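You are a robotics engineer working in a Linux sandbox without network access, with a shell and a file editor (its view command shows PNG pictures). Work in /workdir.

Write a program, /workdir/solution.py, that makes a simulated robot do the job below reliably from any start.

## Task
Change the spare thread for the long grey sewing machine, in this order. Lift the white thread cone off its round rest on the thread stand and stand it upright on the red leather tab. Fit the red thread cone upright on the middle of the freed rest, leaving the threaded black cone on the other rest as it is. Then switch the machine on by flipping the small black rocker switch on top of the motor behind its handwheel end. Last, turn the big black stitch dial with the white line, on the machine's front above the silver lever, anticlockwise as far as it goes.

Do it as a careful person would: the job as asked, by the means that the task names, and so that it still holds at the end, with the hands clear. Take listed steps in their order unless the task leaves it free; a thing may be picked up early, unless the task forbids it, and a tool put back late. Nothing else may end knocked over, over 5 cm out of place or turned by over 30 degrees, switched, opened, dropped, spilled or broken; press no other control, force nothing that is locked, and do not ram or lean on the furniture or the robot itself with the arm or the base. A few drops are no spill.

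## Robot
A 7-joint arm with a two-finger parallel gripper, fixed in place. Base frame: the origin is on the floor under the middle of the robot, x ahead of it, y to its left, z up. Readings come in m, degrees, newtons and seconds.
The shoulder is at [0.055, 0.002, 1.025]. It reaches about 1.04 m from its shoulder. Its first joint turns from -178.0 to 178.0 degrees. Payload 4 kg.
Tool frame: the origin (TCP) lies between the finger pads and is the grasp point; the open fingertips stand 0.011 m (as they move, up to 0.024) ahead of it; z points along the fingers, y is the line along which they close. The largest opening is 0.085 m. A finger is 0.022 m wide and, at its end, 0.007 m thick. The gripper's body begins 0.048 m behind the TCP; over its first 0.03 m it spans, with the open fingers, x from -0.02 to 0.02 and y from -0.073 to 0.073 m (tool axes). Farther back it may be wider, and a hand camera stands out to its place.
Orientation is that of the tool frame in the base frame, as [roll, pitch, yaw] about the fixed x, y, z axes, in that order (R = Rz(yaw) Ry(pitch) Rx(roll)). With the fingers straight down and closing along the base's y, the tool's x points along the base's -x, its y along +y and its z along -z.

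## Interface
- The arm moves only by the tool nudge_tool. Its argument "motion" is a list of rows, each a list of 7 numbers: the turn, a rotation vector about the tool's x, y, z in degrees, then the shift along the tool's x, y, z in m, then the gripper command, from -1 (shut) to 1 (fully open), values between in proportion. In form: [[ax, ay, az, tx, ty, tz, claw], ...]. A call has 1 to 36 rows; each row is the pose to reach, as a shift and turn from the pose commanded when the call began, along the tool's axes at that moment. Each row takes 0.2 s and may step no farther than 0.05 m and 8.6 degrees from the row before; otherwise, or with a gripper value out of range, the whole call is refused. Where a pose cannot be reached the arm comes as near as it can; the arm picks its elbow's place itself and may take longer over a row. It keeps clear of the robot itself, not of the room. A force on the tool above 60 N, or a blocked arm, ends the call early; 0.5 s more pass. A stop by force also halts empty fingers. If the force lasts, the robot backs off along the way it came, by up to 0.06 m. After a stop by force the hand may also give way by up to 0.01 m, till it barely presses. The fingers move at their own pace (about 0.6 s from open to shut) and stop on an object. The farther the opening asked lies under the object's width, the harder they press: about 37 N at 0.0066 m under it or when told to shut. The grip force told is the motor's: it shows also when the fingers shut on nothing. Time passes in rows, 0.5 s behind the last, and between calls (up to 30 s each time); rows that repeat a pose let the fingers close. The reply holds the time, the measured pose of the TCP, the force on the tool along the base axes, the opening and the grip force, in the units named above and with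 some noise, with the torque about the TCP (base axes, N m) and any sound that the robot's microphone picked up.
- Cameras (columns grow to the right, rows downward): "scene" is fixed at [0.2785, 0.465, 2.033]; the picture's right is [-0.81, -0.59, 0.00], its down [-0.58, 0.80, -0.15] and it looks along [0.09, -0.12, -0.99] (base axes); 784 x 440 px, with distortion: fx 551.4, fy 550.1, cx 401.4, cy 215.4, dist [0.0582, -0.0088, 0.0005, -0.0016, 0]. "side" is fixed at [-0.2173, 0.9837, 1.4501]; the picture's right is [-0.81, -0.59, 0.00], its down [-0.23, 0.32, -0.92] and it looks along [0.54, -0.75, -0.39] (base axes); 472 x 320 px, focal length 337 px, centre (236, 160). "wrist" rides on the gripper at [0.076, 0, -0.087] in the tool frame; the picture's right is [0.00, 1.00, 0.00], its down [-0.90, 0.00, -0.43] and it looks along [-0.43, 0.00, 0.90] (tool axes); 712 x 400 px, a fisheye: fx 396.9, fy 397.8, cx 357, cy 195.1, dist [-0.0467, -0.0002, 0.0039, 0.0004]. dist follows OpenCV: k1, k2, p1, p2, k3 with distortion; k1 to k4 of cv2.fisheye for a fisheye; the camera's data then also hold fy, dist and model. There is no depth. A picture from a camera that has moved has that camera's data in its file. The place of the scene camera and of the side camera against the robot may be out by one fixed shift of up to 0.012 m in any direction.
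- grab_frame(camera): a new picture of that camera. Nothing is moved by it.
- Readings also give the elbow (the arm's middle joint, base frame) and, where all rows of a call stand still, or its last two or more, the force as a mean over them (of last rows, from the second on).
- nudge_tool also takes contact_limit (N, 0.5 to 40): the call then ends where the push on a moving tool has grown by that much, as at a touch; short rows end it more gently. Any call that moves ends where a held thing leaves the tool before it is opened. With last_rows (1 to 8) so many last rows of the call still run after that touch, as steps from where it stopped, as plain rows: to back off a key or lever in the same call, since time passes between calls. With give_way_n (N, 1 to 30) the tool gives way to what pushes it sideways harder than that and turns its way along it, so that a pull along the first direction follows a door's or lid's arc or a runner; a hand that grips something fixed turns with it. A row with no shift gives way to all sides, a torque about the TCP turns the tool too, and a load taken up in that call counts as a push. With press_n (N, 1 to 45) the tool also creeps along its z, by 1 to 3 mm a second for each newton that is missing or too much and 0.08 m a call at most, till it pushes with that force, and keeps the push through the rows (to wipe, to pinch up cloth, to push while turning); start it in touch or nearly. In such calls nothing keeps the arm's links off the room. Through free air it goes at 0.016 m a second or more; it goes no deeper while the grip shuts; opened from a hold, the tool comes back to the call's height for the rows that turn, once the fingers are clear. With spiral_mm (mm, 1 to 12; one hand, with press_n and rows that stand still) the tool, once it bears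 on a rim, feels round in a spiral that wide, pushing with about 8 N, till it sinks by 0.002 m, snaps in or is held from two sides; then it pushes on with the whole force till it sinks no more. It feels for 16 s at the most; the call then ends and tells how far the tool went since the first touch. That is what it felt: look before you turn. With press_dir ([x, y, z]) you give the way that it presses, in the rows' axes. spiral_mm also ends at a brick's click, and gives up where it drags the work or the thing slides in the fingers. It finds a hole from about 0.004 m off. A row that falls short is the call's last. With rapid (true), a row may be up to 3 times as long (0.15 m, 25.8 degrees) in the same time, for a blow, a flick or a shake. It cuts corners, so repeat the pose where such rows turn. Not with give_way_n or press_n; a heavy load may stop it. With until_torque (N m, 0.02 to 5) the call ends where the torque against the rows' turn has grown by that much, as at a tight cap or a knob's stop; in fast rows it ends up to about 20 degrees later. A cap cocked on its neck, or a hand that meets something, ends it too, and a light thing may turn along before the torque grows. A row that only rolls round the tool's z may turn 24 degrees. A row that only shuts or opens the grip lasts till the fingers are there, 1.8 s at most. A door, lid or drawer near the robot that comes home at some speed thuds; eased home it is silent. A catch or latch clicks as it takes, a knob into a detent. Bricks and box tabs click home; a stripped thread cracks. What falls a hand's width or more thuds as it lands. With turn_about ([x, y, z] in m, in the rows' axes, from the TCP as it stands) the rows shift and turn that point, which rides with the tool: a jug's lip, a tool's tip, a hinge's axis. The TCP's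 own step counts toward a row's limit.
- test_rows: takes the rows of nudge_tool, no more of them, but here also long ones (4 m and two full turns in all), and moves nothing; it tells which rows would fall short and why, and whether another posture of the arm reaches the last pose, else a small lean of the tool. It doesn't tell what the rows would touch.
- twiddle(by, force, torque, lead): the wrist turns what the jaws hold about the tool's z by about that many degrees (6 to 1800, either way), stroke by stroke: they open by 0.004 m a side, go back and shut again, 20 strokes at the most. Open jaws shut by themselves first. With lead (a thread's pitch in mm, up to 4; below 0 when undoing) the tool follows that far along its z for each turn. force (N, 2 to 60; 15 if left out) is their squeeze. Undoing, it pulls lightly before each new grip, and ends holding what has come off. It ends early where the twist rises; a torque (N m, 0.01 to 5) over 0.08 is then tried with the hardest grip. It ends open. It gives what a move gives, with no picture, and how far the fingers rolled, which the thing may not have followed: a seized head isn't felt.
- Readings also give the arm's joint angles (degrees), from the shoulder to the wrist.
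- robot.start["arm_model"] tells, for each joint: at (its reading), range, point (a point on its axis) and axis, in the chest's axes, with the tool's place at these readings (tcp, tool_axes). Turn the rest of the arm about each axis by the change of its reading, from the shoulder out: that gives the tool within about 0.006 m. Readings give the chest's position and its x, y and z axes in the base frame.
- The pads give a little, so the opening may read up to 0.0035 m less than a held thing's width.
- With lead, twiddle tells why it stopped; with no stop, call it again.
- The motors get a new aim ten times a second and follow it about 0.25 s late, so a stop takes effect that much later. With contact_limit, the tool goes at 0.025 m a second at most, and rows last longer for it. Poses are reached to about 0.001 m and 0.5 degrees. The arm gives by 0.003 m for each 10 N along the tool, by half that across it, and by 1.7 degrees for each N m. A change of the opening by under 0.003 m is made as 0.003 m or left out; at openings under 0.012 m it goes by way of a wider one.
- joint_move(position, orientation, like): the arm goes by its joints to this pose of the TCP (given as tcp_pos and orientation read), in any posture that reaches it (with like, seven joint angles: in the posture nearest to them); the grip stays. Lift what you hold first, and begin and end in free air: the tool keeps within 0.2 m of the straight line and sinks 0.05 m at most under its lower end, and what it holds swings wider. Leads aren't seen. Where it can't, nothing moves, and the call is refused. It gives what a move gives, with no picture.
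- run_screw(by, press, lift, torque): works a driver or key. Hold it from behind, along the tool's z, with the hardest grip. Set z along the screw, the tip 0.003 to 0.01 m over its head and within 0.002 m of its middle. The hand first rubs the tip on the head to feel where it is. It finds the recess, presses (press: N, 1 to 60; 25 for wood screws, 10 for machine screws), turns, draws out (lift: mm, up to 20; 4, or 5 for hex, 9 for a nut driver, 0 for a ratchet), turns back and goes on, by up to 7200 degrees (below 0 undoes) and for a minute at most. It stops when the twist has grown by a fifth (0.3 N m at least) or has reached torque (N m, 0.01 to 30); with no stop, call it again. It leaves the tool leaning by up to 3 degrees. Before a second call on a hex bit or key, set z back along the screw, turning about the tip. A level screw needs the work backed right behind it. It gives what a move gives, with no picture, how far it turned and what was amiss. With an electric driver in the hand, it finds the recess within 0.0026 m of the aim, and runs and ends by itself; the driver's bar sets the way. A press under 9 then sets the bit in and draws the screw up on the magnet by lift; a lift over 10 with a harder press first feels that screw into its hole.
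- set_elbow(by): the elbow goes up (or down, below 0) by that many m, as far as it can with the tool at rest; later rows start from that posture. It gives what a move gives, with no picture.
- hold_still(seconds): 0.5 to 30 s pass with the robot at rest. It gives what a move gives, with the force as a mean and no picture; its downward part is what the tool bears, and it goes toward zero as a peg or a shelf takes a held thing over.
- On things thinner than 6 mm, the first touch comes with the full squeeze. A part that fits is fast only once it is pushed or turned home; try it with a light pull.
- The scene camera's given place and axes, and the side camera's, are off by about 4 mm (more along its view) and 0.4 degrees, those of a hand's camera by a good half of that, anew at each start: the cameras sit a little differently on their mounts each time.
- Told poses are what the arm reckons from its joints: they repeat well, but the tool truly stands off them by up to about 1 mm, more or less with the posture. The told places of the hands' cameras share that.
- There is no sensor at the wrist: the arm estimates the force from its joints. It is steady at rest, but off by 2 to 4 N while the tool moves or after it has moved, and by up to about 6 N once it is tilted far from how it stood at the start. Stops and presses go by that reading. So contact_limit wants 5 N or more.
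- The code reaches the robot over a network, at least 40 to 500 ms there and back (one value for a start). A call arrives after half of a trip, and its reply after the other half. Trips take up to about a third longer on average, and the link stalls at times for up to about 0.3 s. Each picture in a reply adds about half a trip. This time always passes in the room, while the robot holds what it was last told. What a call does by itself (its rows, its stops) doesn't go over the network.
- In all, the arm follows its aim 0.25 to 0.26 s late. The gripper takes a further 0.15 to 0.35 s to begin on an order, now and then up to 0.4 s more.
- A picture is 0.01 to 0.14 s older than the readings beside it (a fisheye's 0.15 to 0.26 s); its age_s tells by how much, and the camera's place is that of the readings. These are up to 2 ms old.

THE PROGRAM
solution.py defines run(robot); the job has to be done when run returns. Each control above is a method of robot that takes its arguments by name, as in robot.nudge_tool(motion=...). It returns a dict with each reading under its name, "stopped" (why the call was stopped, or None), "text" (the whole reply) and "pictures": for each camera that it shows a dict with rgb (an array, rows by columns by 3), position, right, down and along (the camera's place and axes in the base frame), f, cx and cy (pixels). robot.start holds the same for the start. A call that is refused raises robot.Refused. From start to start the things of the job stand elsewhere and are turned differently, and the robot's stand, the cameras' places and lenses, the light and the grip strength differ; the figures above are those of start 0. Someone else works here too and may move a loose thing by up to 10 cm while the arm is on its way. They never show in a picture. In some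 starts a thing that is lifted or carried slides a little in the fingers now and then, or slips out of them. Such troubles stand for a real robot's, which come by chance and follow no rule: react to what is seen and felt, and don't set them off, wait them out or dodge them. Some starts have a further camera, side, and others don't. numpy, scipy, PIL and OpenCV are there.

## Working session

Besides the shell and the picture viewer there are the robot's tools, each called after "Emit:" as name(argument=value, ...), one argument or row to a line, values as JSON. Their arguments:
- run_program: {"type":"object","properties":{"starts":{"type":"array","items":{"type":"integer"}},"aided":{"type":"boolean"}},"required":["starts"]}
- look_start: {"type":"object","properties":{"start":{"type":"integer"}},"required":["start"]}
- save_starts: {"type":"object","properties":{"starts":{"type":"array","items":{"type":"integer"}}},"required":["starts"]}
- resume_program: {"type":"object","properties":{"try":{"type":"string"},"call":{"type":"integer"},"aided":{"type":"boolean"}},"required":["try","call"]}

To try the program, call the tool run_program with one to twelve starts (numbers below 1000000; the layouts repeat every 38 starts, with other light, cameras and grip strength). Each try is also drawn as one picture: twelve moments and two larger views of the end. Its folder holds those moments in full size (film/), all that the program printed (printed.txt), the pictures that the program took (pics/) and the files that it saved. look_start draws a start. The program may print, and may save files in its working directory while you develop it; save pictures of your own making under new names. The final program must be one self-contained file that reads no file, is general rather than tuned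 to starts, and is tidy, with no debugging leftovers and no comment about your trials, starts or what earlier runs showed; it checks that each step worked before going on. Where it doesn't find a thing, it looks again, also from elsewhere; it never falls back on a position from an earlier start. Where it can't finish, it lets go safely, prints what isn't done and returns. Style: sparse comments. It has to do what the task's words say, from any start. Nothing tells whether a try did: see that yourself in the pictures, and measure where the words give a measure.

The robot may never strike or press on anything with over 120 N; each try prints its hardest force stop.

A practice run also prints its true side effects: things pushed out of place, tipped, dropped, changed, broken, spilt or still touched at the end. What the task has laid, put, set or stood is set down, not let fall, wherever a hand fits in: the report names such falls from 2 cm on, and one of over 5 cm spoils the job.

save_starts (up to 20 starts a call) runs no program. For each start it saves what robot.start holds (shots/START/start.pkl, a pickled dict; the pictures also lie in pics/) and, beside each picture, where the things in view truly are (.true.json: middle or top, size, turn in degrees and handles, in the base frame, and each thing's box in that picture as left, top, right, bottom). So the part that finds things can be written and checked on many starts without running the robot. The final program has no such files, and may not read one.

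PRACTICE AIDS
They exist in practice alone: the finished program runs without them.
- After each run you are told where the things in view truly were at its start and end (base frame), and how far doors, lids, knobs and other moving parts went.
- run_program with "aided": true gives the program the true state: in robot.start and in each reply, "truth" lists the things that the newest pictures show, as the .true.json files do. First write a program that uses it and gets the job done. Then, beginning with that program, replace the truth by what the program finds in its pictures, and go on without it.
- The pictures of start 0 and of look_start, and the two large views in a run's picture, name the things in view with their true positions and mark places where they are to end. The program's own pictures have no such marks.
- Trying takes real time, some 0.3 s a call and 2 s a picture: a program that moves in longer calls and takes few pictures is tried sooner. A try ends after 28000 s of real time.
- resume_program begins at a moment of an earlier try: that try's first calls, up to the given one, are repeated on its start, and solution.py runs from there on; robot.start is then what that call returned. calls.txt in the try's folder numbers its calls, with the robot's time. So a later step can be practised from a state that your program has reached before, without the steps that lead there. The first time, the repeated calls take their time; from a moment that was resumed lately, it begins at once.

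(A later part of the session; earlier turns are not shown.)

Emit:
run_program(
  starts=[202,203,208,209,210,211,212,213,214,215,216,217],
)

```text
start 202: the program ran to its end; ended at 224 s after 124 calls; force stops 0; side effects: none; picture: runs/026_start202/film.png
truly, at the start (base frame, m): thread cone middle [0.466, -0.664, 1.12], turned 0.0 degrees; leather tab middle [0.183, -0.24, 0.821], turned 26.0 degrees; thread cone middle [0.092, -0.425, 0.887], turned 108.0 degrees; free spool rest top [0.466, -0.664, 1.053], turned 0.0 degrees; machine power switch middle [0.407, -0.493, 1.015], turned to -12.0 degrees (shut -12.0, open 12.0); stitch length dial middle [0.475, -0.348, 0.925], turned to 60.0 degrees (shut 0.0, open 120.0)
truly, at the end (base frame, m): thread cone middle [0.186, -0.241, 0.89], turned -91.0 degrees; leather tab middle [0.182, -0.24, 0.821], turned 26.0 degrees; thread cone middle [0.467, -0.662, 1.12], turned 82.0 degrees; free spool rest top [0.466, -0.664, 1.053], turned 0.0 degrees; machine power switch middle [0.407, -0.493, 1.015], turned to 12.0 degrees (shut -12.0, open 12.0); stitch length dial middle [0.475, -0.348, 0.925], turned to 0.0 degrees (shut 0.0, open 120.0); handwheel middle [0.288, -0.412, 0.984], turned to 0.0 degrees (shut 0.0, open 360.0); oil reservoir lid middle [0.365, -0.333, 0.886], turned to -0.0 degrees (shut 0.0, open 110.0); threaded cone middle [0.29, -0.73, 1.121], turned 0.0 degrees; winder tension knob middle [0.534, -0.446, 1.077], turned to 90.0 degrees (shut 0.0, open 180.0); reverse lever middle [0.475, -0.328, 0.871], turned to -0.0 degrees (shut 0.0, open 22.0); sewing thread middle [0.403, -0.74, 1.248]
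truly, parts that move: machine power switch turns from -12 (shut) to 12 (open) degrees: -12 at the start, -12 to 12 on the way, 12 at the end; stitch length dial turns from 0 (shut) to 120 (open) degrees: 60 at the start, -0 to 60 on the way, 0 at the end; handwheel turns from 0 (shut) to 360 (open) degrees: 0 at the start, 0 to 0 on the way, 0 at the end; winder tension knob turns from 0 (shut) to 180 (open) degrees: 90 at the start, 90 to 90 on the way, 90 at the end; oil reservoir lid turns from 0 (shut) to 110 (open) degrees: -0 at the start, -0 to -0 on the way, -0 at the end; reverse lever turns from 0 (shut) to 22 (open) degrees: -0 at the start, -0 to -0 on the way, -0 at the end; bobbin winder latch turns from 0 (shut) to 46 (open) degrees: 0 at the start, 0 to 0 on the way, 0 at the end
All steps are done.

start 203: the program ran to its end; ended at 219 s after 118 calls; force stops 0; side effects: none; picture: runs/026_start203/film.png
truly, at the start (base frame, m): thread cone middle [0.466, -0.664, 1.12], turned 0.0 degrees; leather tab middle [0.26, -0.231, 0.821], turned -12.0 degrees; thread cone middle [0.114, -0.591, 0.887], turned -176.0 degrees; free spool rest top [0.466, -0.664, 1.053], turned 0.0 degrees; machine power switch middle [0.407, -0.493, 1.015], turned to -12.0 degrees (shut -12.0, open 12.0); stitch length dial middle [0.475, -0.348, 0.925], turned to 60.0 degrees (shut 0.0, open 120.0); oil reservoir lid middle [0.365, -0.333, 0.886], turned to -0.0 degrees (shut 0.0, open 110.0)
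truly, at the end (base frame, m): thread cone middle [0.264, -0.23, 0.89], turned 74.0 degrees; leather tab middle [0.26, -0.231, 0.821], turned -12.0 degrees; thread cone middle [0.465, -0.664, 1.12], turned 154.0 degrees; free spool rest top [0.466, -0.664, 1.053], turned 0.0 degrees; machine power switch middle [0.407, -0.493, 1.015], turned to 12.0 degrees (shut -12.0, open 12.0); stitch length dial middle [0.475, -0.348, 0.925], turned to 0.1 degrees (shut 0.0, open 120.0); handwheel middle [0.288, -0.412, 0.984], turned to 0.0 degrees (shut 0.0, open 360.0); threaded cone middle [0.29, -0.73, 1.121], turned 0.0 degrees; oil reservoir lid middle [0.365, -0.333, 0.886], turned to -0.0 degrees (shut 0.0, open 110.0); winder tension knob middle [0.534, -0.446, 1.077], turned to 90.0 degrees (shut 0.0, open 180.0); sewing thread middle [0.403, -0.74, 1.248]; reverse lever middle [0.475, -0.328, 0.871], turned to -0.0 degrees (shut 0.0, open 22.0); wound bobbin middle [0.629, -0.422, 1.05], turned 0.0 degrees
truly, parts that move: machine power switch turns from -12 (shut) to 12 (open) degrees: -12 at the start, -12 to 12 on the way, 12 at the end; stitch length dial turns from 0 (shut) to 120 (open) degrees: 60 at the start, 0.1 to 60 on the way, 0.1 at the end; oil reservoir lid turns from 0 (shut) to 110 (open) degrees: -0 at the start, -0 to -0 on the way, -0 at the end; reverse lever turns from 0 (shut) to 22 (open) degrees: -0 at the start, -0 to -0 on the way, -0 at the end; handwheel turns from 0 (shut) to 360 (open) degrees: 0 at the start, 0 to 0 on the way, 0 at the end; winder tension knob turns from 0 (shut) to 180 (open) degrees: 90 at the start, 90 to 90 on the way, 90 at the end; bobbin winder latch turns from 0 (shut) to 46 (open) degrees: 0 at the start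, 0 to 0 on the way, 0 at the end
All steps are done.

start 208: the program ran to its end; ended at 247 s after 131 calls; force stops 0; side effects: none; picture: runs/026_start208/film.png
truly, at the start (base frame, m): thread cone middle [0.799, 0.001, 1.12], turned 45.0 degrees; leather tab middle [0.336, 0.138, 0.821], turned -7.0 degrees; thread cone middle [0.464, -0.016, 0.887], turned 104.0 degrees; free spool rest top [0.799, 0.001, 1.053], turned 45.0 degrees; machine power switch middle [0.636, 0.081, 1.015], turned to -12.0 degrees (shut -12.0, open 12.0); stitch length dial middle [0.582, 0.231, 0.925], turned to 60.0 degrees (shut 0.0, open 120.0); handwheel middle [0.495, 0.054, 0.984], turned to 0.0 degrees (shut 0.0, open 360.0); threaded cone middle [0.721, -0.17, 1.121], turned 45.0 degrees; sewing thread middle [0.808, -0.097, 1.248]
truly, at the end (base frame, m): thread cone middle [0.338, 0.139, 0.89], turned 15.0 degrees; leather tab middle [0.336, 0.138, 0.821], turned -7.0 degrees; thread cone middle [0.801, 0.001, 1.12], turned 42.0 degrees; free spool rest top [0.799, 0.001, 1.053], turned 45.0 degrees; machine power switch middle [0.637, 0.08, 1.015], turned to 12.0 degrees (shut -12.0, open 12.0); stitch length dial middle [0.582, 0.231, 0.925], turned to 0.0 degrees (shut 0.0, open 120.0); handwheel middle [0.495, 0.054, 0.984], turned to 0.0 degrees (shut 0.0, open 360.0); threaded cone middle [0.721, -0.17, 1.121], turned 45.0 degrees; oil reservoir lid middle [0.493, 0.164, 0.886], turned to -0.0 degrees (shut 0.0, open 110.0); winder tension knob middle [0.693, 0.204, 1.077], turned to 90.0 degrees (shut 0.0, open 180.0); sewing thread middle [0.808, -0.097, 1.248]
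truly, parts that move: machine power switch turns from -12 (shut) to 12 (open) degrees: -12 at the start, -12 to 12 on the way, 12 at the end; stitch length dial turns from 0 (shut) to 120 (open) degrees: 60 at the start, 0 to 60.1 on the way, 0 at the end; handwheel turns from 0 (shut) to 360 (open) degrees: 0 at the start, 0 to 0 on the way, 0 at the end; oil reservoir lid turns from 0 (shut) to 110 (open) degrees: -0 at the start, -0 to -0 on the way, -0 at the end; winder tension knob turns from 0 (shut) to 180 (open) degrees: 90 at the start, 90 to 90 on the way, 90 at the end; bobbin winder latch turns from 0 (shut) to 46 (open) degrees: 0 at the start, 0 to 0 on the way, 0 at the end; reverse lever turns from 0 (shut) to 22 (open) degrees: -0 at the start, -0 to -0 on the way, -0 at the end
All steps are done.

start 209: the program ran to its end; ended at 277 s after 123 calls; force stops 0; side effects: none; picture: runs/026_start209/film.png
truly, at the start (base frame, m): thread cone middle [0.664, 0.516, 1.12], turned 90.0 degrees; leather tab middle [0.395, 0.28, 0.821], turned -61.0 degrees; thread cone middle [0.489, 0.177, 0.887], turned 98.0 degrees; free spool rest top [0.664, 0.516, 1.053], turned 90.0 degrees; machine power switch middle [0.493, 0.457, 1.015], turned to -12.0 degrees (shut -12.0, open 12.0); stitch length dial middle [0.348, 0.525, 0.925], turned to 60.0 degrees (shut 0.0, open 120.0); handwheel middle [0.412, 0.338, 0.984], turned to 0.0 degrees (shut 0.0, open 360.0); winder tension knob middle [0.446, 0.584, 1.077], turned to 90.0 degrees (shut 0.0, open 180.0); oil reservoir lid middle [0.333, 0.415, 0.886], turned to -0.0 degrees (shut 0.0, open 110.0)
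truly, at the end (base frame, m): thread cone middle [0.396, 0.278, 0.89], turned 59.0 degrees; leather tab middle [0.395, 0.28, 0.821], turned -61.0 degrees; thread cone middle [0.664, 0.517, 1.12], turned 83.0 degrees; free spool rest top [0.664, 0.516, 1.053], turned 90.0 degrees; machine power switch middle [0.493, 0.457, 1.015], turned to 12.0 degrees (shut -12.0, open 12.0); stitch length dial middle [0.348, 0.525, 0.925], turned to 0.0 degrees (shut 0.0, open 120.0); handwheel middle [0.412, 0.338, 0.984], turned to 0.0 degrees (shut 0.0, open 360.0); threaded cone middle [0.73, 0.34, 1.121], turned 90.0 degrees; oil reservoir lid middle [0.333, 0.415, 0.886], turned to -0.0 degrees (shut 0.0, open 110.0)
truly, parts that move: machine power switch turns from -12 (shut) to 12 (open) degrees: -12 at the start, -12 to 12 on the way, 12 at the end; stitch length dial turns from 0 (shut) to 120 (open) degrees: 60 at the start, 0 to 60 on the way, 0 at the end; handwheel turns from 0 (shut) to 360 (open) degrees: 0 at the start, 0 to 0 on the way, 0 at the end; winder tension knob turns from 0 (shut) to 180 (open) degrees: 90 at the start, 90 to 90 on the way, 90 at the end; oil reservoir lid turns from 0 (shut) to 110 (open) degrees: -0 at the start, -0 to -0 on the way, -0 at the end; reverse lever turns from 0 (shut) to 22 (open) degrees: -0 at the start, -0 to -0 on the way, -0 at the end; bobbin winder latch turns from 0 (shut) to 46 (open) degrees: 0 at the start, 0 to 0 on the way, 0 at the end
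All steps are done.

start 210: the program ran to its end; ended at 237 s after 126 calls; force stops 0; side effects: none; picture: runs/026_start210/film.png
truly, at the start (base frame, m): thread cone middle [0.714, 0.416, 1.12], turned 90.0 degrees; leather tab middle [0.273, 0.11, 0.821], turned -172.0 degrees; thread cone middle [0.443, 0.133, 0.887], turned -132.0 degrees; free spool rest top [0.714, 0.416, 1.053], turned 90.0 degrees; machine power switch middle [0.542, 0.357, 1.015], turned to -12.0 degrees (shut -12.0, open 12.0); stitch length dial middle [0.398, 0.425, 0.925], turned to 60.0 degrees (shut 0.0, open 120.0); handwheel middle [0.462, 0.238, 0.984], turned to 0.0 degrees (shut 0.0, open 360.0)
truly, at the end (base frame, m): thread cone middle [0.272, 0.114, 0.89], turned -5.0 degrees; leather tab middle [0.274, 0.108, 0.821], turned -172.0 degrees; thread cone middle [0.714, 0.415, 1.12], turned -161.0 degrees; free spool rest top [0.714, 0.416, 1.053], turned 90.0 degrees; machine power switch middle [0.543, 0.357, 1.015], turned to 12.0 degrees (shut -12.0, open 12.0); stitch length dial middle [0.398, 0.425, 0.925], turned to 0.0 degrees (shut 0.0, open 120.0); handwheel middle [0.462, 0.238, 0.984], turned to 0.0 degrees (shut 0.0, open 360.0); threaded cone middle [0.78, 0.24, 1.121], turned 90.0 degrees; oil reservoir lid middle [0.383, 0.315, 0.886], turned to -0.0 degrees (shut 0.0, open 110.0); winder tension knob middle [0.496, 0.485, 1.077], turned to 90.0 degrees (shut 0.0, open 180.0); sewing thread middle [0.79, 0.353, 1.248]
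truly, parts that move: machine power switch turns from -12 (shut) to 12 (open) degrees: -12 at the start, -12 to 12 on the way, 12 at the end; stitch length dial turns from 0 (shut) to 120 (open) degrees: 60 at the start, -0 to 60 on the way, 0 at the end; handwheel turns from 0 (shut) to 360 (open) degrees: 0 at the start, 0 to 0 on the way, 0 at the end; oil reservoir lid turns from 0 (shut) to 110 (open) degrees: -0 at the start, -0 to -0 on the way, -0 at the end; winder tension knob turns from 0 (shut) to 180 (open) degrees: 90 at the start, 90 to 90 on the way, 90 at the end; bobbin winder latch turns from 0 (shut) to 46 (open) degrees: 0 at the start, 0 to 0 on the way, 0 at the end; reverse lever turns from 0 (shut) to 22 (open) degrees: -0 at the start, -0 to -0 on the way, -0 at the end; thread tension knob turns from 0 (shut) to 240 (open) degrees: 120 at the start, 120 to 120 on the way, 120 at the end
All steps are done.

start 211: the program ran to its end; ended at 222 s after 117 calls; force stops 0; side effects: none; picture: runs/026_start211/film.png
truly, at the start (base frame, m): thread cone middle [0.614, 0.516, 1.12], turned 90.0 degrees; leather tab middle [0.329, 0.299, 0.821], turned -99.0 degrees; thread cone middle [0.573, 0.131, 0.887], turned -50.0 degrees; free spool rest top [0.614, 0.516, 1.053], turned 90.0 degrees; machine power switch middle [0.442, 0.457, 1.015], turned to -12.0 degrees (shut -12.0, open 12.0); stitch length dial middle [0.298, 0.525, 0.925], turned to 60.0 degrees (shut 0.0, open 120.0); handwheel middle [0.362, 0.338, 0.984], turned to 0.0 degrees (shut 0.0, open 360.0)
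truly, at the end (base frame, m): thread cone middle [0.327, 0.281, 0.89], turned 150.0 degrees; leather tab middle [0.329, 0.299, 0.821], turned -99.0 degrees; thread cone middle [0.614, 0.516, 1.12], turned -80.0 degrees; free spool rest top [0.614, 0.516, 1.053], turned 90.0 degrees; machine power switch middle [0.443, 0.457, 1.015], turned to 12.0 degrees (shut -12.0, open 12.0); stitch length dial middle [0.298, 0.525, 0.925], turned to 0.1 degrees (shut 0.0, open 120.0); handwheel middle [0.362, 0.338, 0.984], turned to 0.0 degrees (shut 0.0, open 360.0); threaded cone middle [0.68, 0.34, 1.121], turned 90.0 degrees; oil reservoir lid middle [0.283, 0.415, 0.886], turned to -0.0 degrees (shut 0.0, open 110.0); winder tension knob middle [0.396, 0.585, 1.077], turned to 90.0 degrees (shut 0.0, open 180.0); sewing thread middle [0.69, 0.453, 1.248]
truly, parts that move: machine power switch turns from -12 (shut) to 12 (open) degrees: -12 at the start, -12 to 12 on the way, 12 at the end; stitch length dial turns from 0 (shut) to 120 (open) degrees: 60 at the start, 0.1 to 60 on the way, 0.1 at the end; handwheel turns from 0 (shut) to 360 (open) degrees: 0 at the start, 0 to 0 on the way, 0 at the end; oil reservoir lid turns from 0 (shut) to 110 (open) degrees: -0 at the start, -0 to -0 on the way, -0 at the end; winder tension knob turns from 0 (shut) to 180 (open) degrees: 90 at the start, 90 to 90 on the way, 90 at the end; bobbin winder latch turns from 0 (shut) to 46 (open) degrees: 0 at the start, 0 to 0 on the way, 0 at the end; reverse lever turns from 0 (shut) to 22 (open) degrees: -0 at the start, -0 to -0 on the way, -0 at the end
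All steps are done.

start 212: the program ran to its end; ended at 237 s after 122 calls; force stops 0; side effects: none; picture: runs/026_start212/film.png
truly, at the start (base frame, m): thread cone middle [0.835, -0.034, 1.12], turned 45.0 degrees; leather tab middle [0.317, -0.034, 0.821], turned 29.0 degrees; thread cone middle [0.421, 0.037, 0.887], turned 18.0 degrees; free spool rest top [0.835, -0.034, 1.053], turned 45.0 degrees; machine power switch middle [0.672, 0.046, 1.015], turned to -12.0 degrees (shut -12.0, open 12.0); stitch length dial middle [0.617, 0.196, 0.925], turned to 60.0 degrees (shut 0.0, open 120.0); handwheel middle [0.53, 0.018, 0.984], turned to 0.0 degrees (shut 0.0, open 360.0); winder tension knob middle [0.729, 0.168, 1.077], turned to 90.0 degrees (shut 0.0, open 180.0); oil reservoir lid middle [0.529, 0.128, 0.886], turned to -0.0 degrees (shut 0.0, open 110.0)
truly, at the end (base frame, m): thread cone middle [0.318, -0.035, 0.89], turned 104.0 degrees; leather tab middle [0.317, -0.034, 0.821], turned 29.0 degrees; thread cone middle [0.834, -0.038, 1.12], turned 48.0 degrees; free spool rest top [0.835, -0.034, 1.053], turned 45.0 degrees; machine power switch middle [0.672, 0.045, 1.015], turned to 12.0 degrees (shut -12.0, open 12.0); stitch length dial middle [0.617, 0.196, 0.925], turned to 0.2 degrees (shut 0.0, open 120.0); handwheel middle [0.53, 0.018, 0.984], turned to 0.0 degrees (shut 0.0, open 360.0); threaded cone middle [0.757, -0.205, 1.121], turned 45.0 degrees; oil reservoir lid middle [0.529, 0.128, 0.886], turned to -0.0 degrees (shut 0.0, open 110.0); winder tension knob middle [0.729, 0.168, 1.077], turned to 90.0 degrees (shut 0.0, open 180.0); sewing thread middle [0.844, -0.133, 1.248]
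truly, parts that move: machine power switch turns from -12 (shut) to 12 (open) degrees: -12 at the start, -12 to 12 on the way, 12 at the end; stitch length dial turns from 0 (shut) to 120 (open) degrees: 60 at the start, 0.2 to 60 on the way, 0.2 at the end; handwheel turns from 0 (shut) to 360 (open) degrees: 0 at the start, 0 to 0 on the way, 0 at the end; winder tension knob turns from 0 (shut) to 180 (open) degrees: 90 at the start, 90 to 90 on the way, 90 at the end; oil reservoir lid turns from 0 (shut) to 110 (open) degrees: -0 at the start, -0 to -0 on the way, -0 at the end; reverse lever turns from 0 (shut) to 22 (open) degrees: -0 at the start, -0 to -0 on the way, -0 at the end; bobbin winder latch turns from 0 (shut) to 46 (open) degrees: 0 at the start, 0 to 0 on the way, 0 at the end; foot pressure screw turns from 0 (shut) to 240 (open) degrees: 120 at the start, 120 to 120 on the way, 120 at the end
All steps are done.

start 213: the program ran to its end; ended at 244 s after 129 calls; force stops 0; side effects: none; picture: runs/026_start213/film.png
truly, at the start (base frame, m): thread cone middle [0.799, 0.001, 1.12], turned 45.0 degrees; leather tab middle [0.397, 0.158, 0.821], turned 139.0 degrees; thread cone middle [0.407, -0.054, 0.887], turned 48.0 degrees; free spool rest top [0.799, 0.001, 1.053], turned 45.0 degrees; machine power switch middle [0.636, 0.081, 1.015], turned to -12.0 degrees (shut -12.0, open 12.0); stitch length dial middle [0.582, 0.231, 0.925], turned to 60.0 degrees (shut 0.0, open 120.0); handwheel middle [0.495, 0.054, 0.984], turned to 0.0 degrees (shut 0.0, open 360.0)
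truly, at the end (base frame, m): thread cone middle [0.398, 0.157, 0.89], turned 30.0 degrees; leather tab middle [0.397, 0.158, 0.821], turned 139.0 degrees; thread cone middle [0.8, 0.002, 1.12], turned -27.0 degrees; free spool rest top [0.799, 0.001, 1.053], turned 45.0 degrees; machine power switch middle [0.637, 0.08, 1.015], turned to 12.0 degrees (shut -12.0, open 12.0); stitch length dial middle [0.582, 0.231, 0.925], turned to -0.0 degrees (shut 0.0, open 120.0); handwheel middle [0.495, 0.054, 0.984], turned to 0.0 degrees (shut 0.0, open 360.0); threaded cone middle [0.721, -0.17, 1.121], turned 45.0 degrees; oil reservoir lid middle [0.493, 0.164, 0.886], turned to -0.0 degrees (shut 0.0, open 110.0); winder tension knob middle [0.693, 0.204, 1.077], turned to 90.0 degrees (shut 0.0, open 180.0); sewing thread middle [0.808, -0.097, 1.248]
truly, parts that move: machine power switch turns from -12 (shut) to 12 (open) degrees: -12 at the start, -12 to 12 on the way, 12 at the end; stitch length dial turns from 0 (shut) to 120 (open) degrees: 60 at the start, -0 to 60 on the way, -0 at the end; handwheel turns from 0 (shut) to 360 (open) degrees: 0 at the start, 0 to 0 on the way, 0 at the end; winder tension knob turns from 0 (shut) to 180 (open) degrees: 90 at the start, 90 to 90 on the way, 90 at the end; oil reservoir lid turns from 0 (shut) to 110 (open) degrees: -0 at the start, -0 to -0 on the way, -0 at the end; reverse lever turns from 0 (shut) to 22 (open) degrees: -0 at the start, -0 to -0 on the way, -0 at the end; bobbin winder latch turns from 0 (shut) to 46 (open) degrees: 0 at the start, 0 to 0 on the way, 0 at the end
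All steps are done.

start 214: the program ran to its end; ended at 294 s after 147 calls; force stops 0; side effects: none; picture: runs/026_start214/film.png
truly, at the start (base frame, m): thread cone middle [0.566, -0.064, 1.12], turned 0.0 degrees; leather tab middle [0.199, 0.347, 0.821], turned -156.0 degrees; thread cone middle [0.338, 0.173, 0.888], turned 16.0 degrees; free spool rest top [0.566, -0.064, 1.053], turned 0.0 degrees; machine power switch middle [0.507, 0.107, 1.015], turned to -12.0 degrees (shut -12.0, open 12.0); stitch length dial middle [0.575, 0.252, 0.925], turned to 60.0 degrees (shut 0.0, open 120.0); handwheel middle [0.388, 0.188, 0.984], turned to -0.0 degrees (shut 0.0, open 360.0); winder tension knob middle [0.634, 0.154, 1.077], turned to 90.0 degrees (shut 0.0, open 180.0); threaded cone middle [0.39, -0.13, 1.121], turned 0.0 degrees; oil reservoir lid middle [0.465, 0.267, 0.886], turned to -0.0 degrees (shut 0.0, open 110.0); sewing thread middle [0.503, -0.14, 1.248]
truly, at the end (base frame, m): thread cone middle [0.196, 0.343, 0.89], turned -135.0 degrees; leather tab middle [0.199, 0.347, 0.821], turned -156.0 degrees; thread cone middle [0.563, -0.069, 1.12], turned -13.0 degrees; free spool rest top [0.566, -0.064, 1.053], turned 0.0 degrees; machine power switch middle [0.507, 0.107, 1.015], turned to 12.0 degrees (shut -12.0, open 12.0); stitch length dial middle [0.575, 0.252, 0.925], turned to -0.0 degrees (shut 0.0, open 120.0); handwheel middle [0.388, 0.188, 0.984], turned to 0.0 degrees (shut 0.0, open 360.0); threaded cone middle [0.39, -0.13, 1.121], turned 0.0 degrees; oil reservoir lid middle [0.465, 0.267, 0.886], turned to -0.0 degrees (shut 0.0, open 110.0); winder tension knob middle [0.634,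 0.154, 1.077], turned to 90.0 degrees (shut 0.0, open 180.0); sewing thread middle [0.503, -0.14, 1.248]; reverse lever middle [0.575, 0.272, 0.871], turned to -0.0 degrees (shut 0.0, open 22.0)
truly, parts that move: machine power switch turns from -12 (shut) to 12 (open) degrees: -12 at the start, -12 to 12 on the way, 12 at the end; stitch length dial turns from 0 (shut) to 120 (open) degrees: 60 at the start, -0 to 60.2 on the way, -0 at the end; handwheel turns from 0 (shut) to 360 (open) degrees: -0 at the start, -0 to -0 on the way, 0 at the end; winder tension knob turns from 0 (shut) to 180 (open) degrees: 90 at the start, 90 to 90 on the way, 90 at the end; oil reservoir lid turns from 0 (shut) to 110 (open) degrees: -0 at the start, -0 to -0 on the way, -0 at the end; reverse lever turns from 0 (shut) to 22 (open) degrees: -0 at the start, -0 to -0 on the way, -0 at the end; bobbin winder latch turns from 0 (shut) to 46 (open) degrees: 0 at the start, 0 to 0 on the way, 0 at the end
All steps are done.

start 215: the program ran to its end; ended at 250 s after 118 calls; force stops 0; side effects: none; picture: runs/026_start215/film.png
truly, at the start (base frame, m): thread cone middle [0.664, 0.566, 1.12], turned 90.0 degrees; leather tab middle [0.466, 0.2, 0.821], turned -21.0 degrees; thread cone middle [0.287, 0.382, 0.887], turned 31.0 degrees; free spool rest top [0.664, 0.566, 1.053], turned 90.0 degrees; machine power switch middle [0.492, 0.507, 1.015], turned to -12.0 degrees (shut -12.0, open 12.0); stitch length dial middle [0.348, 0.575, 0.925], turned to 60.0 degrees (shut 0.0, open 120.0); handwheel middle [0.412, 0.388, 0.984], turned to 0.0 degrees (shut 0.0, open 360.0)
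truly, at the end (base frame, m): thread cone middle [0.465, 0.199, 0.89], turned 131.0 degrees; leather tab middle [0.465, 0.2, 0.821], turned -21.0 degrees; thread cone middle [0.664, 0.565, 1.12], turned 55.0 degrees; free spool rest top [0.664, 0.566, 1.053], turned 90.0 degrees; machine power switch middle [0.493, 0.507, 1.015], turned to 12.0 degrees (shut -12.0, open 12.0); stitch length dial middle [0.348, 0.575, 0.925], turned to 0.0 degrees (shut 0.0, open 120.0); handwheel middle [0.412, 0.388, 0.984], turned to 0.0 degrees (shut 0.0, open 360.0); threaded cone middle [0.73, 0.39, 1.121], turned 90.0 degrees; oil reservoir lid middle [0.333, 0.465, 0.886], turned to -0.0 degrees (shut 0.0, open 110.0); winder tension knob middle [0.446, 0.635, 1.077], turned to 90.0 degrees (shut 0.0, open 180.0); sewing thread middle [0.74, 0.503, 1.248]
truly, parts that move: machine power switch turns from -12 (shut) to 12 (open) degrees: -12 at the start, -12 to 12 on the way, 12 at the end; stitch length dial turns from 0 (shut) to 120 (open) degrees: 60 at the start, 0 to 60 on the way, 0 at the end; handwheel turns from 0 (shut) to 360 (open) degrees: 0 at the start, 0 to 0 on the way, 0 at the end; oil reservoir lid turns from 0 (shut) to 110 (open) degrees: -0 at the start, -0 to -0 on the way, -0 at the end; winder tension knob turns from 0 (shut) to 180 (open) degrees: 90 at the start, 90 to 90 on the way, 90 at the end; reverse lever turns from 0 (shut) to 22 (open) degrees: -0 at the start, -0 to -0 on the way, -0 at the end; bobbin winder latch turns from 0 (shut) to 46 (open) degrees: 0 at the start, 0 to 0 on the way, 0 at the end
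All steps are done.

start 216: the program ran to its end; ended at 293 s after 141 calls; force stops 0; side effects: none; picture: runs/026_start216/film.png
truly, at the start (base frame, m): thread cone middle [0.664, 0.566, 1.12], turned 90.0 degrees; leather tab middle [0.146, 0.234, 0.821], turned -4.0 degrees; thread cone middle [0.407, 0.189, 0.887], turned 157.0 degrees; free spool rest top [0.664, 0.566, 1.053], turned 90.0 degrees; machine power switch middle [0.493, 0.507, 1.015], turned to -12.0 degrees (shut -12.0, open 12.0); stitch length dial middle [0.348, 0.575, 0.925], turned to 60.0 degrees (shut 0.0, open 120.0)
truly, at the end (base frame, m): thread cone middle [0.145, 0.234, 0.89], turned -156.0 degrees; leather tab middle [0.146, 0.234, 0.821], turned -4.0 degrees; thread cone middle [0.665, 0.565, 1.12], turned 97.0 degrees; free spool rest top [0.664, 0.566, 1.053], turned 90.0 degrees; machine power switch middle [0.493, 0.507, 1.015], turned to 12.0 degrees (shut -12.0, open 12.0); stitch length dial middle [0.348, 0.575, 0.925], turned to 0.0 degrees (shut 0.0, open 120.0); handwheel middle [0.412, 0.388, 0.984], turned to 0.0 degrees (shut 0.0, open 360.0); threaded cone middle [0.73, 0.39, 1.121], turned 90.0 degrees; oil reservoir lid middle [0.333, 0.465, 0.886], turned to -0.0 degrees (shut 0.0, open 110.0); winder tension knob middle [0.446, 0.634, 1.077], turned to 90.0 degrees (shut 0.0, open 180.0); sewing thread middle [0.74, 0.503, 1.248]
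truly, parts that move: machine power switch turns from -12 (shut) to 12 (open) degrees: -12 at the start, -12 to 12 on the way, 12 at the end; stitch length dial turns from 0 (shut) to 120 (open) degrees: 60 at the start, 0 to 60 on the way, 0 at the end; handwheel turns from 0 (shut) to 360 (open) degrees: 0 at the start, 0 to 0 on the way, 0 at the end; oil reservoir lid turns from 0 (shut) to 110 (open) degrees: -0 at the start, -0 to -0 on the way, -0 at the end; winder tension knob turns from 0 (shut) to 180 (open) degrees: 90 at the start, 90 to 90 on the way, 90 at the end; bobbin winder latch turns from 0 (shut) to 46 (open) degrees: 0 at the start, 0 to 0 on the way, 0 at the end; reverse lever turns from 0 (shut) to 22 (open) degrees: -0 at the start, -0 to -0 on the way, -0 at the end
All steps are done.

start 217: the program ran to its end; ended at 579 s after 294 calls; force stops 0; side effects: none; picture: runs/026_start217/film.png
truly, at the start (base frame, m): thread cone middle [0.564, 0.566, 1.12], turned 90.0 degrees; leather tab middle [0.276, 0.325, 0.821], turned 94.0 degrees; thread cone middle [0.511, 0.246, 0.887], turned -3.0 degrees; free spool rest top [0.564, 0.566, 1.053], turned 90.0 degrees; machine power switch middle [0.393, 0.507, 1.015], turned to -12.0 degrees (shut -12.0, open 12.0); stitch length dial middle [0.248, 0.575, 0.925], turned to 60.0 degrees (shut 0.0, open 120.0); handwheel middle [0.312, 0.388, 0.984], turned to 0.0 degrees (shut 0.0, open 360.0); threaded cone middle [0.63, 0.39, 1.121], turned 90.0 degrees; sewing thread middle [0.64, 0.503, 1.248]
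truly, at the end (base frame, m): thread cone middle [0.278, 0.322, 0.89], turned 176.0 degrees; leather tab middle [0.275, 0.325, 0.821], turned 94.0 degrees; thread cone middle [0.564, 0.566, 1.12], turned -50.0 degrees; free spool rest top [0.564, 0.566, 1.053], turned 90.0 degrees; machine power switch middle [0.393, 0.507, 1.015], turned to 12.0 degrees (shut -12.0, open 12.0); stitch length dial middle [0.248, 0.575, 0.925], turned to 0.0 degrees (shut 0.0, open 120.0); handwheel middle [0.312, 0.388, 0.984], turned to 0.0 degrees (shut 0.0, open 360.0); threaded cone middle [0.63, 0.39, 1.121], turned 90.0 degrees; oil reservoir lid middle [0.233, 0.465, 0.886], turned to -0.0 degrees (shut 0.0, open 110.0); winder tension knob middle [0.346, 0.634, 1.077], turned to 90.0 degrees (shut 0.0, open 180.0); sewing thread middle [0.64, 0.503, 1.248]
truly, parts that move: machine power switch turns from -12 (shut) to 12 (open) degrees: -12 at the start, -12 to 12 on the way, 12 at the end; stitch length dial turns from 0 (shut) to 120 (open) degrees: 60 at the start, -0 to 60 on the way, 0 at the end; handwheel turns from 0 (shut) to 360 (open) degrees: 0 at the start, 0 to 0 on the way, 0 at the end; oil reservoir lid turns from 0 (shut) to 110 (open) degrees: -0 at the start, -0 to -0 on the way, -0 at the end; winder tension knob turns from 0 (shut) to 180 (open) degrees: 90 at the start, 90 to 90 on the way, 90 at the end; bobbin winder latch turns from 0 (shut) to 46 (open) degrees: 0 at the start, 0 to 0 on the way, 0 at the end; reverse lever turns from 0 (shut) to 22 (open) degrees: -0 at the start, -0 to -0 on the way, -0 at the end
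All steps are done.
```

```bash
cd /workdir; python3 dev/odd.py 026; cut -c1-170 runs/026_start217/log.txt | grep -v "= None \[" | sed -n 1,150p
```

```text
026_start202 {} [] low share 0.8 
026_start203 {} [] low share 0.71 
026_start208 {} [] low share 0.63 
026_start209 {} [] low share 0.71 
026_start210 {} [] low share 0.83 
026_start211 {} ['tab19@70.4'] low share 0.8 
026_start212 {} [] low share 0.67 
026_start213 {} [] low share 0.68 
026_start214 {'dial': 2} ['white11@40.2', 'red9@116.0', 'tab34@84.0', 'tab33@98.4'] low share 0.64 
026_start215 {} [] low share 0.67 
026_start216 {'picks': 1, 'puts': 1, 'drop': 1, 'search': 1, 'thud': 1} [] low share 0.87 
026_start217 {'picks': 1, 'puts': 4, 'drop': 1, 'search': 1, 'fail': 3, 'lowerF': 19, 'stops': 1} [] low share 0.75 
   0.0   fit_bench  share 0.86 = [565.7,570.2,-3.9]@-0.4 [0.3s]
   0.0   find_cone  red share 0.84 = [-54.4,-320.5,820.0]@0.0 [0.6s]
   0.0   find_tab  share 0.85 = [-288.5,-240.7,823.0]@3.3 [0.1s]
   7.7   travel len 1.2 legs 2 to [-226.5,-326.9,1159.0] z [-0.15  0.56 -0.81] = True [0.0s]
   8.9   fit_bench wrist02 share 0.87 = [-1.0,-3.4,0.0]@0.6 [0.3s]
  12.6   travel len 0.9 legs 1 to [-28.4,-107.5,1234.6] z [ 0.21  0.8  -0.56] = True [0.0s]
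  13.9   find_cone wrist03 white share 0.94 = [-0.2,-1.4,1053.0]@0.0 [0.5s]
  13.9   find_rest wrist03 share 0.91 = [0.6,-1.0,1053.0] [0.0s]
  13.9 bench [563.8,566.0,0.0]@0.2 tab in base [276.1,324.4,823.0]@3.5 red in base [510.4,245.4,820.0]@0.2
  13.9 > pick white
  26.9   travel len 1.7 legs 2 to [-66.8,-66.7,1136.9] z [ 0.66  0.67 -0.34] = True [0.0s]
  28.2   find_cone wrist04 white share 1.00 = [-0.0,0.4,1053.0]@0.0 [0.1s]
  31.4   find_cone wrist05 white share 0.92 = [-0.1,0.3,1053.0]@0.0 [0.1s]
  40.4 > put 
  49.1   * gap 0.0484 -> 0.0472
  51.1   travel len 2.8 legs 3 to [-343.2,-263.9,972.9] z [-0.66  0.66 -0.34] = True [0.0s]
  52.3   find_cone scene07 red share 0.89 = [-52.2,-322.6,820.0]@0.0 [0.5s]
  52.3   find_tab scene07 share 0.77 = [-288.8,-241.3,823.0]@5.5 [0.1s]
  66.2   * stopped in row 13: the force on the tool changed by as much as was asked; the commanded pose now lies on the row's line, as far along as the tool got [] F [-0.
  67.8   * stopped in row 4: the force on the tool changed by as much as was asked; the commanded pose now lies on the row's line, as far along as the tool got [] F [-0.1
  67.8   lower spot [-288.8,-241.3,823.0] foot [-288.8,-242.0,823.0]@90.2 F [-0.1  2.2  0. ] = True [0.0s]
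  75.2   find_cone wrist08 white share 0.94 = [-286.9,-244.1,821.5]@0.0 [0.4s]
  75.2   find_tab wrist08 share 0.71 = [-288.2,-241.8,823.0]@3.5 [0.1s]
  75.2   seated white = True [0.6s]
  75.2 > pick red
  85.7   travel len 1.2 legs 3 to [-30.1,-405.7,990.3] z [-0.22  0.84 -0.5 ] = True [0.0s]
  86.9   find_cone wrist09 red share 0.97 = [-54.5,-320.0,820.0]@0.0 [0.1s]
  90.3   find_cone wrist10 red share 0.98 = [-54.4,-320.5,820.0]@0.0 [0.1s]
  93.5   find_cone wrist11 red share 0.93 = [-54.1,-320.1,820.0]@0.0 [0.1s]
 101.9   * gap 0.0519 -> 0.0456
 101.9 > put 
 104.0   * gap 0.0456 -> 0.0448
 106.6   * gap 0.0448 -> 0.0444
 112.0   travel len 2.2 legs 3 to [-0.1,-0.7,1258.9] z [ 0.43  0.75 -0.5 ] = True [0.0s]
 121.7   * stopped in row 4: the force on the tool changed by as much as was asked; the commanded pose now lies on the row's line, as far along as the tool got [] F [-0.5
 123.5   * stopped in row 5: the force on the tool changed by as much as was asked; the commanded pose now lies on the row's line, as far along as the tool got [] F [-0.1
 123.5   lower spot [0.0,0.0,1053.0] foot [-1.0,-0.2,1069.8]@-44.8 F [-0.1  2.8  0.4] = False [0.0s]
 127.4   * gap 0.0444 -> 0.0435
 128.7   travel len 0.2 legs 1 to [-0.6,0.3,1269.6] z [ 0.44  0.75 -0.5 ] = True [0.0s]
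 139.0   * stopped in row 5: the force on the tool changed by as much as was asked; the commanded pose now lies on the row's line, as far along as the tool got [] F [1.0,
 140.8   * stopped in row 5: the force on the tool changed by as much as was asked; the commanded pose now lies on the row's line, as far along as the tool got [] F [0.9,
 140.8   lower spot [0.0,0.0,1053.0] foot [0.8,-0.7,1069.9]@-44.7 F [0.9 2.7 0.7] = False [0.0s]
 145.9   travel len 0.2 legs 1 to [-0.3,-0.6,1268.9] z [ 0.43  0.75 -0.51] = True [0.0s]
 155.8   * stopped in row 5: the force on the tool changed by as much as was asked; the commanded pose now lies on the row's line, as far along as the tool got [] F [-0.4
 157.6   * stopped in row 5: the force on the tool changed by as much as was asked; the commanded pose now lies on the row's line, as far along as the tool got [] F [0.2,
 157.6   lower spot [0.0,0.0,1053.0] foot [0.3,-0.2,1069.4]@-45.2 F [0.2 3.3 0.7] = False [0.0s]
 162.8   travel len 0.2 legs 1 to [-0.6,-0.5,1268.9] z [ 0.43  0.75 -0.5 ] = True [0.0s]
 167.3   * gap 0.0435 -> 0.0424
 172.5   * stopped in row 5: the force on the tool changed by as much as was asked; the commanded pose now lies on the row's line, as far along as the tool got [] F [0.5,
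 174.3   * stopped in row 5: the force on the tool changed by as much as was asked; the commanded pose now lies on the row's line, as far along as the tool got [] F [0.2,
 174.3   lower spot [0.0,0.0,1053.0] foot [-0.9,-0.9,1069.0]@-44.8 F [ 0.2  3.6 -1.4] = False [0.0s]
 179.4   travel len 0.2 legs 1 to [-0.7,-0.4,1274.8] z [ 0.43  0.75 -0.5 ] = True [0.0s]
 189.3   * stopped in row 5: the force on the tool changed by as much as was asked; the commanded pose now lies on the row's line, as far along as the tool got [] F [1.2,
 191.2   * stopped in row 5: the force on the tool changed by as much as was asked; the commanded pose now lies on the row's line, as far along as the tool got [] F [1.1,
 191.2   lower spot [0.0,0.0,1053.0] foot [0.7,-0.9,1069.0]@-45.1 F [1.1 1.9 1.3] = False [0.0s]
 195.1 !! put Failed the red cone could not be set down
 195.1 > put_back 
 195.1 > put 
 202.9   travel len 2.1 legs 3 to [-53.7,-321.2,1016.2] z [-0.22  0.84 -0.5 ] = True [0.0s]
 211.1   * stopped in row 3: the force on the tool changed by as much as was asked; the commanded pose now lies on the row's line, as far along as the tool got [] F [-0.8
 212.7   * stopped in row 4: the force on the tool changed by as much as was asked; the commanded pose now lies on the row's line, as far along as the tool got [] F [-1.2
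 212.7   lower spot [-54.1,-320.1,820.0] foot [-54.4,-320.1,836.4]@-0.1 F [-1.2  1.9 -0.1] = False [0.0s]
 217.3   travel len 0.1 legs 1 to [-54.1,-320.8,1016.4] z [-0.22  0.83 -0.5 ] = True [0.0s]
 225.5   * stopped in row 4: the force on the tool changed by as much as was asked; the commanded pose now lies on the row's line, as far along as the tool got [] F [0.5,
 227.0   * stopped in row 4: the force on the tool changed by as much as was asked; the commanded pose now lies on the row's line, as far along as the tool got [] F [1.0,
 227.0   lower spot [-54.1,-320.1,820.0] foot [-53.9,-320.2,836.5]@-0.1 F [1.  4.  1.4] = False [0.0s]
 231.6   travel len 0.1 legs 1 to [-53.5,-321.0,1017.3] z [-0.22  0.83 -0.5 ] = True [0.0s]
 240.0   * stopped in row 3: the force on the tool changed by as much as was asked; the commanded pose now lies on the row's line, as far along as the tool got [] F [0.5,
 241.6   * stopped in row 4: the force on the tool changed by as much as was asked; the commanded pose now lies on the row's line, as far along as the tool got [] F [0.1,
 241.6   lower spot [-54.1,-320.1,820.0] foot [-54.2,-319.3,836.1]@-0.1 F [0.1 1.3 0.9] = False [0.0s]
 246.2   travel len 0.1 legs 1 to [-54.0,-320.0,1017.0] z [-0.22  0.83 -0.5 ] = True [0.0s]
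 255.0   * stopped in row 4: the force on the tool changed by as much as was asked; the commanded pose now lies on the row's line, as far along as the tool got [] F [0.8,
 256.4   * stopped in row 4: the force on the tool changed by as much as was asked; the commanded pose now lies on the row's line, as far along as the tool got [] F [1.2,
 256.4   lower spot [-54.1,-320.1,820.0] foot [-54.3,-320.7,836.1]@-0.1 F [1.2 1.8 1.2] = False [0.0s]
 260.9   travel len 0.1 legs 1 to [-54.4,-321.0,1016.5] z [-0.22  0.83 -0.51] = True [0.0s]
 269.2   * stopped in row 4: the force on the tool changed by as much as was asked; the commanded pose now lies on the row's line, as far along as the tool got [] F [1.4,
 270.8   * stopped in row 4: the force on the tool changed by as much as was asked; the commanded pose now lies on the row's line, as far along as the tool got [] F [1.1,
 270.8   lower spot [-54.1,-320.1,820.0] foot [-53.6,-319.8,835.9]@0.0 F [1.1 1.6 0.5] = False [0.0s]
 274.0 !! put Failed the red cone could not be set down
 274.0 > put 
 275.7   travel len 0.3 legs 1 to [-130.1,-260.6,1016.4] z [-0.43  0.75 -0.5 ] = True [0.0s]
 283.9   * stopped in row 3: the force on the tool changed by as much as was asked; the commanded pose now lies on the row's line, as far along as the tool got [] F [-0.5
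 285.5   * stopped in row 4: the force on the tool changed by as much as was asked; the commanded pose now lies on the row's line, as far along as the tool got [] F [-1.1
 285.5   lower spot [-130.0,-260.0,820.0] foot [-130.1,-259.6,835.9]@14.8 F [-1.1  2.5  2.5] = False [0.0s]
 288.7   * gap 0.0424 -> 0.0416
 290.0   travel len 0.1 legs 1 to [-129.5,-260.7,1021.1] z [-0.44  0.74 -0.51] = True [0.0s]
 298.6   * stopped in row 4: the force on the tool changed by as much as was asked; the commanded pose now lies on the row's line, as far along as the tool got [] F [0.3,
 300.2   * stopped in row 4: the force on the tool changed by as much as was asked; the commanded pose now lies on the row's line, as far along as the tool got [] F [0.6,
 300.2   lower spot [-130.0,-260.0,820.0] foot [-130.3,-259.5,835.9]@15.3 F [0.6 1.9 0.7] = False [0.0s]
 304.8   travel len 0.1 legs 1 to [-129.2,-260.6,1021.3] z [-0.43  0.75 -0.5 ] = True [0.0s]
 313.4   * stopped in row 4: the force on the tool changed by as much as was asked; the commanded pose now lies on the row's line, as far along as the tool got [] F [0.6,
 315.0   * stopped in row 5: the force on the tool changed by as much as was asked; the commanded pose now lies on the row's line, as far along as the tool got [] F [0.5,
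 315.0   lower spot [-130.0,-260.0,820.0] foot [-129.2,-260.3,836.1]@15.2 F [0.5 1.8 1.2] = False [0.0s]
 319.5   travel len 0.1 legs 1 to [-129.6,-260.7,1021.2] z [-0.43  0.75 -0.5 ] = True [0.0s]
 324.4   * gap 0.0416 -> 0.0407
 327.9   * stopped in row 4: the force on the tool changed by as much as was asked; the commanded pose now lies on the row's line, as far along as the tool got [] F [0.4,
 329.4   * stopped in row 4: the force on the tool changed by as much as was asked; the commanded pose now lies on the row's line, as far along as the tool got [] F [0.2,
 329.4   lower spot [-130.0,-260.0,820.0] foot [-129.9,-259.2,836.0]@14.8 F [0.2 3.1 1.1] = False [0.0s]
 333.9   travel len 0.1 legs 1 to [-130.6,-260.7,1025.6] z [-0.43  0.75 -0.5 ] = True [0.0s]
 342.4   * stopped in row 4: the force on the tool changed by as much as was asked; the commanded pose now lies on the row's line, as far along as the tool got [] F [-0.1
 344.0   * stopped in row 4: the force on the tool changed by as much as was asked; the commanded pose now lies on the row's line, as far along as the tool got [] F [0.5,
 344.0   lower spot [-130.0,-260.0,820.0] foot [-128.6,-260.0,836.0]@14.8 F [0.5 2.5 1.3] = False [0.0s]
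 347.2 !! put Failed the red cone could not be set down
 347.2 > put 
 349.8   travel len 0.3 legs 1 to [-10.3,-320.8,1025.3] z [-0.23  0.84 -0.5 ] = True [0.0s]
 358.8   * stopped in row 4: the force on the tool changed by as much as was asked; the commanded pose now lies on the row's line, as far along as the tool got [] F [1.3,
 360.6   * stopped in row 5: the force on the tool changed by as much as was asked; the commanded pose now lies on the row's line, as far along as the tool got [] F [0.7,
 360.6   lower spot [-10.0,-320.0,820.0] foot [-9.6,-319.5,835.8]@0.1 F [0.7 2.4 0.4] = False [0.0s]
 365.1   travel len 0.1 legs 1 to [-10.2,-320.6,1025.6] z [-0.23  0.83 -0.51] = True [0.0s]
 373.8   * stopped in row 4: the force on the tool changed by as much as was asked; the commanded pose now lies on the row's line, as far along as the tool got [] F [0.3,
 375.4   * stopped in row 4: the force on the tool changed by as much as was asked; the commanded pose now lies on the row's line, as far along as the tool got [] F [0.6,
 375.4   lower spot [-10.0,-320.0,820.0] foot [-9.6,-319.0,835.4]@0.1 F [0.6 2.9 1.6] = False [0.0s]
 380.0   travel len 0.0 legs 1 to [-9.8,-320.5,1025.6] z [-0.22  0.84 -0.5 ] = True [0.0s]
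 388.5   * stopped in row 4: the force on the tool changed by as much as was asked; the commanded pose now lies on the row's line, as far along as the tool got [] F [1.0,
 390.1   * stopped in row 4: the force on the tool changed by as much as was asked; the commanded pose now lies on the row's line, as far along as the tool got [] F [2.3,
 390.1   lower spot [-10.0,-320.0,820.0] foot [-10.8,-321.0,835.3]@0.0 F [2.3 2.7 0.6] = False [0.0s]
 394.8   travel len 0.0 legs 1 to [-10.1,-321.2,1025.5] z [-0.22  0.83 -0.51] = True [0.0s]
 403.3   * stopped in row 4: the force on the tool changed by as much as was asked; the commanded pose now lies on the row's line, as far along as the tool got [] F [0.6,
 404.8   * stopped in row 3: the force on the tool changed by as much as was asked; the commanded pose now lies on the row's line, as far along as the tool got [] F [1.2,
 404.8   lower spot [-10.0,-320.0,820.0] foot [-9.9,-319.0,835.3]@0.1 F [1.2 2.2 0.9] = False [0.0s]
 407.3   * stopped in row 10: the held thing left the tool; the commanded pose is now the measured one [] F [1.8, 0.8, -2.1] M [0.06, 0.26, 0.27] z 1.0033
 407.3   * gap 0.0407 -> 0.0276
 407.3 !! put Dropped [-10.0,-320.2,897.9]@-0.3
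 407.3 > recover [-10.0,-320.2,897.9]@-0.3
 413.0 > search red
 414.3   find_cone wrist12 red share 0.91 = [-11.8,-320.9,820.0]@0.0 [0.3s]
 414.3   find_cone scene13 red share 0.75 = [-10.1,-320.4,820.0]@0.0 [0.4s]
 414.3 > pick red
 421.7   travel len 0.1 legs 1 to [11.9,-404.3,990.4] z [-0.22  0.84 -0.5 ] = True [0.0s]
 423.0   find_cone wrist14 red share 0.95 = [-12.2,-320.6,820.0]@0.0 [0.1s]
 426.4   find_cone wrist15 red share 0.97 = [-11.7,-320.9,820.0]@0.0 [0.1s]
 429.6   find_cone wrist16 red share 0.96 = [-11.7,-321.0,820.0]@0.0 [0.1s]
 437.3 > put 
 447.9   travel len 2.3 legs 3 to [-0.1,-0.4,1227.9] z [ 0.43  0.75 -0.5 ] = True [0.0s]
 460.0   * stopped in row 15: the force on the tool changed by as much as was asked; the commanded pose now lies on the row's line, as far along as the tool got [] F [1.9
 461.9   * stopped in row 6: the force on the tool changed by as much as was asked; the commanded pose now lies on the row's line, as far along as the tool got [] F [1.6,
 461.9   lower spot [0.0,0.0,1053.0] foot [-0.3,0.2,1052.5]@-45.1 F [1.6 1.3 0. ] = True [0.0s]
 469.1   find_cone wrist17 red share 0.89 = [-0.7,-0.8,1053.0]@0.0 [0.4s]
 469.1   find_rest wrist17 share 0.85 = [-0.4,-0.7,1053.0] [0.0s]
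 469.1   seated red = True [0.5s]
 469.1 > switch_on 
 473.6   travel len 0.8 legs 1 to [-171.3,-89.7,1072.5] z [ 0.    0.43 -0.9 ] = True [0.0s]
 474.8   find_rocker wrist18 share 0.93 = [-171.4,-58.7,1013.0] [0.0s]
 474.8   read_rocker wrist18 share 0.00 = False [0.0s]
 484.1   travel len 1.6 legs 2 to [-167.9,-58.9,1103.6] z [ 0.34  0.01 -0.94] = True [0.0s]
 490.5   *  ['heard: click'] F [-2.0, 0.6, 3.9] M [-0.16, -0.1, 0.18] z 1.0426
 497.5   travel len 0.3 legs 1 to [-202.1,-59.2,1072.8] z [ 0.43  0.   -0.9 ] = True [0.0s]
 498.8   find_rocker wrist19 share 0.98 = [-171.1,-58.3,1013.0] [0.0s]
 498.8   read_rocker wrist19 share 0.00 = True [0.0s]
 498.8 > turn_dial 
```

```bash
cd /workdir; cut -c1-170 runs/026_start211/log.txt | sed -n 1,32p
```

```text
   0.0   fit_bench  share 1.00 = [602.6,516.8,-14.7]@0.3 [0.3s]
   0.0   find_cone  red share 0.87 = [-43.0,-385.2,820.0]@0.0 [0.4s]
   0.0   find_tab  share 0.78 = [-288.1,-236.8,823.0]@172.7 [0.1s]
  10.1   travel len 2.2 legs 1 to [-248.1,-332.8,1158.3] z [-0.    0.58 -0.82] = True [0.0s]
  11.2   fit_bench wrist02 share 0.90 = [11.2,-2.5,0.0]@-0.5 [0.3s]
  15.5   travel len 1.8 legs 1 to [-27.3,-109.0,1233.2] z [ 0.21  0.8  -0.57] = True [0.0s]
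  16.6   find_cone wrist03 white share 0.96 = [-0.8,-0.8,1053.0]@0.0 [0.5s]
  16.6   find_rest wrist03 share 0.84 = [-0.1,0.0,1053.0] [0.0s]
  16.6 bench [614.5,515.9,0.0]@-0.1 tab in base [326.0,279.7,823.0]@172.6 red in base [570.7,130.7,820.0]@-0.1
  16.6 > pick white
  25.5   travel len 0.8 legs 2 to [-44.4,-76.0,1153.1] z [ 0.44  0.75 -0.5 ] = True [0.0s]
  26.6   find_cone wrist04 white share 1.00 = [-0.3,-0.5,1053.0]@0.0 [0.1s]
  29.4   find_cone wrist05 white share 0.90 = [-0.3,-0.5,1053.0]@0.0 [0.1s]
  33.6   hold gap 0.0474 force 35.2 in tool [-43.1,0.2,24.3] = None [0.0s]
  37.5 > put 
  43.7   * gap 0.0474 -> 0.0466
  47.6   travel len 2.5 legs 4 to [-331.5,-278.8,972.2] z [-0.44  0.75 -0.49] = True [0.0s]
  48.8   find_cone wrist06 red share 0.00 = None [0.0s]
  48.8   find_tab wrist06 share 0.00 = None [0.0s]
  48.8   find_cone scene07 red share 0.86 = [-40.8,-386.6,820.0]@0.0 [0.4s]
  48.8   find_tab scene07 share 0.91 = [-288.0,-236.0,823.0]@172.4 [0.1s]
  62.6   * stopped in row 16: the force on the tool changed by as much as was asked; the commanded pose now lies on the row's line, as far along as the tool got [] F [-1.
  63.9   * stopped in row 3: the force on the tool changed by as much as was asked; the commanded pose now lies on the row's line, as far along as the tool got [] F [-1.4
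  63.9   lower spot [-288.0,-236.0,823.0] foot [-286.9,-236.3,818.7]@60.1 F [-1.4 -0.6  2.1] = True [0.0s]
  70.4   find_cone wrist08 white share 0.94 = [-287.0,-235.8,821.5]@0.0 [0.4s]
  70.4   find_tab wrist08 share 0.88 = [-284.1,-217.8,823.0]@171.1 [0.1s]
  73.8   travel len 0.7 legs 1 to [-254.7,-319.4,1019.5] z [-0.43  0.45 -0.78] = True [0.0s]
  74.9   find_cone wrist09 white share 0.91 = [-286.8,-235.4,821.5]@0.0 [0.3s]
  74.9   find_tab wrist09 share 0.96 = [-285.0,-219.8,823.0]@170.8 [0.1s]
  74.9   seated white = True [1.4s]
  74.9 > pick red
  82.3   travel len 0.9 legs 1 to [-40.2,-473.8,990.1] z [-0.    0.87 -0.5 ] = True [0.0s]
```

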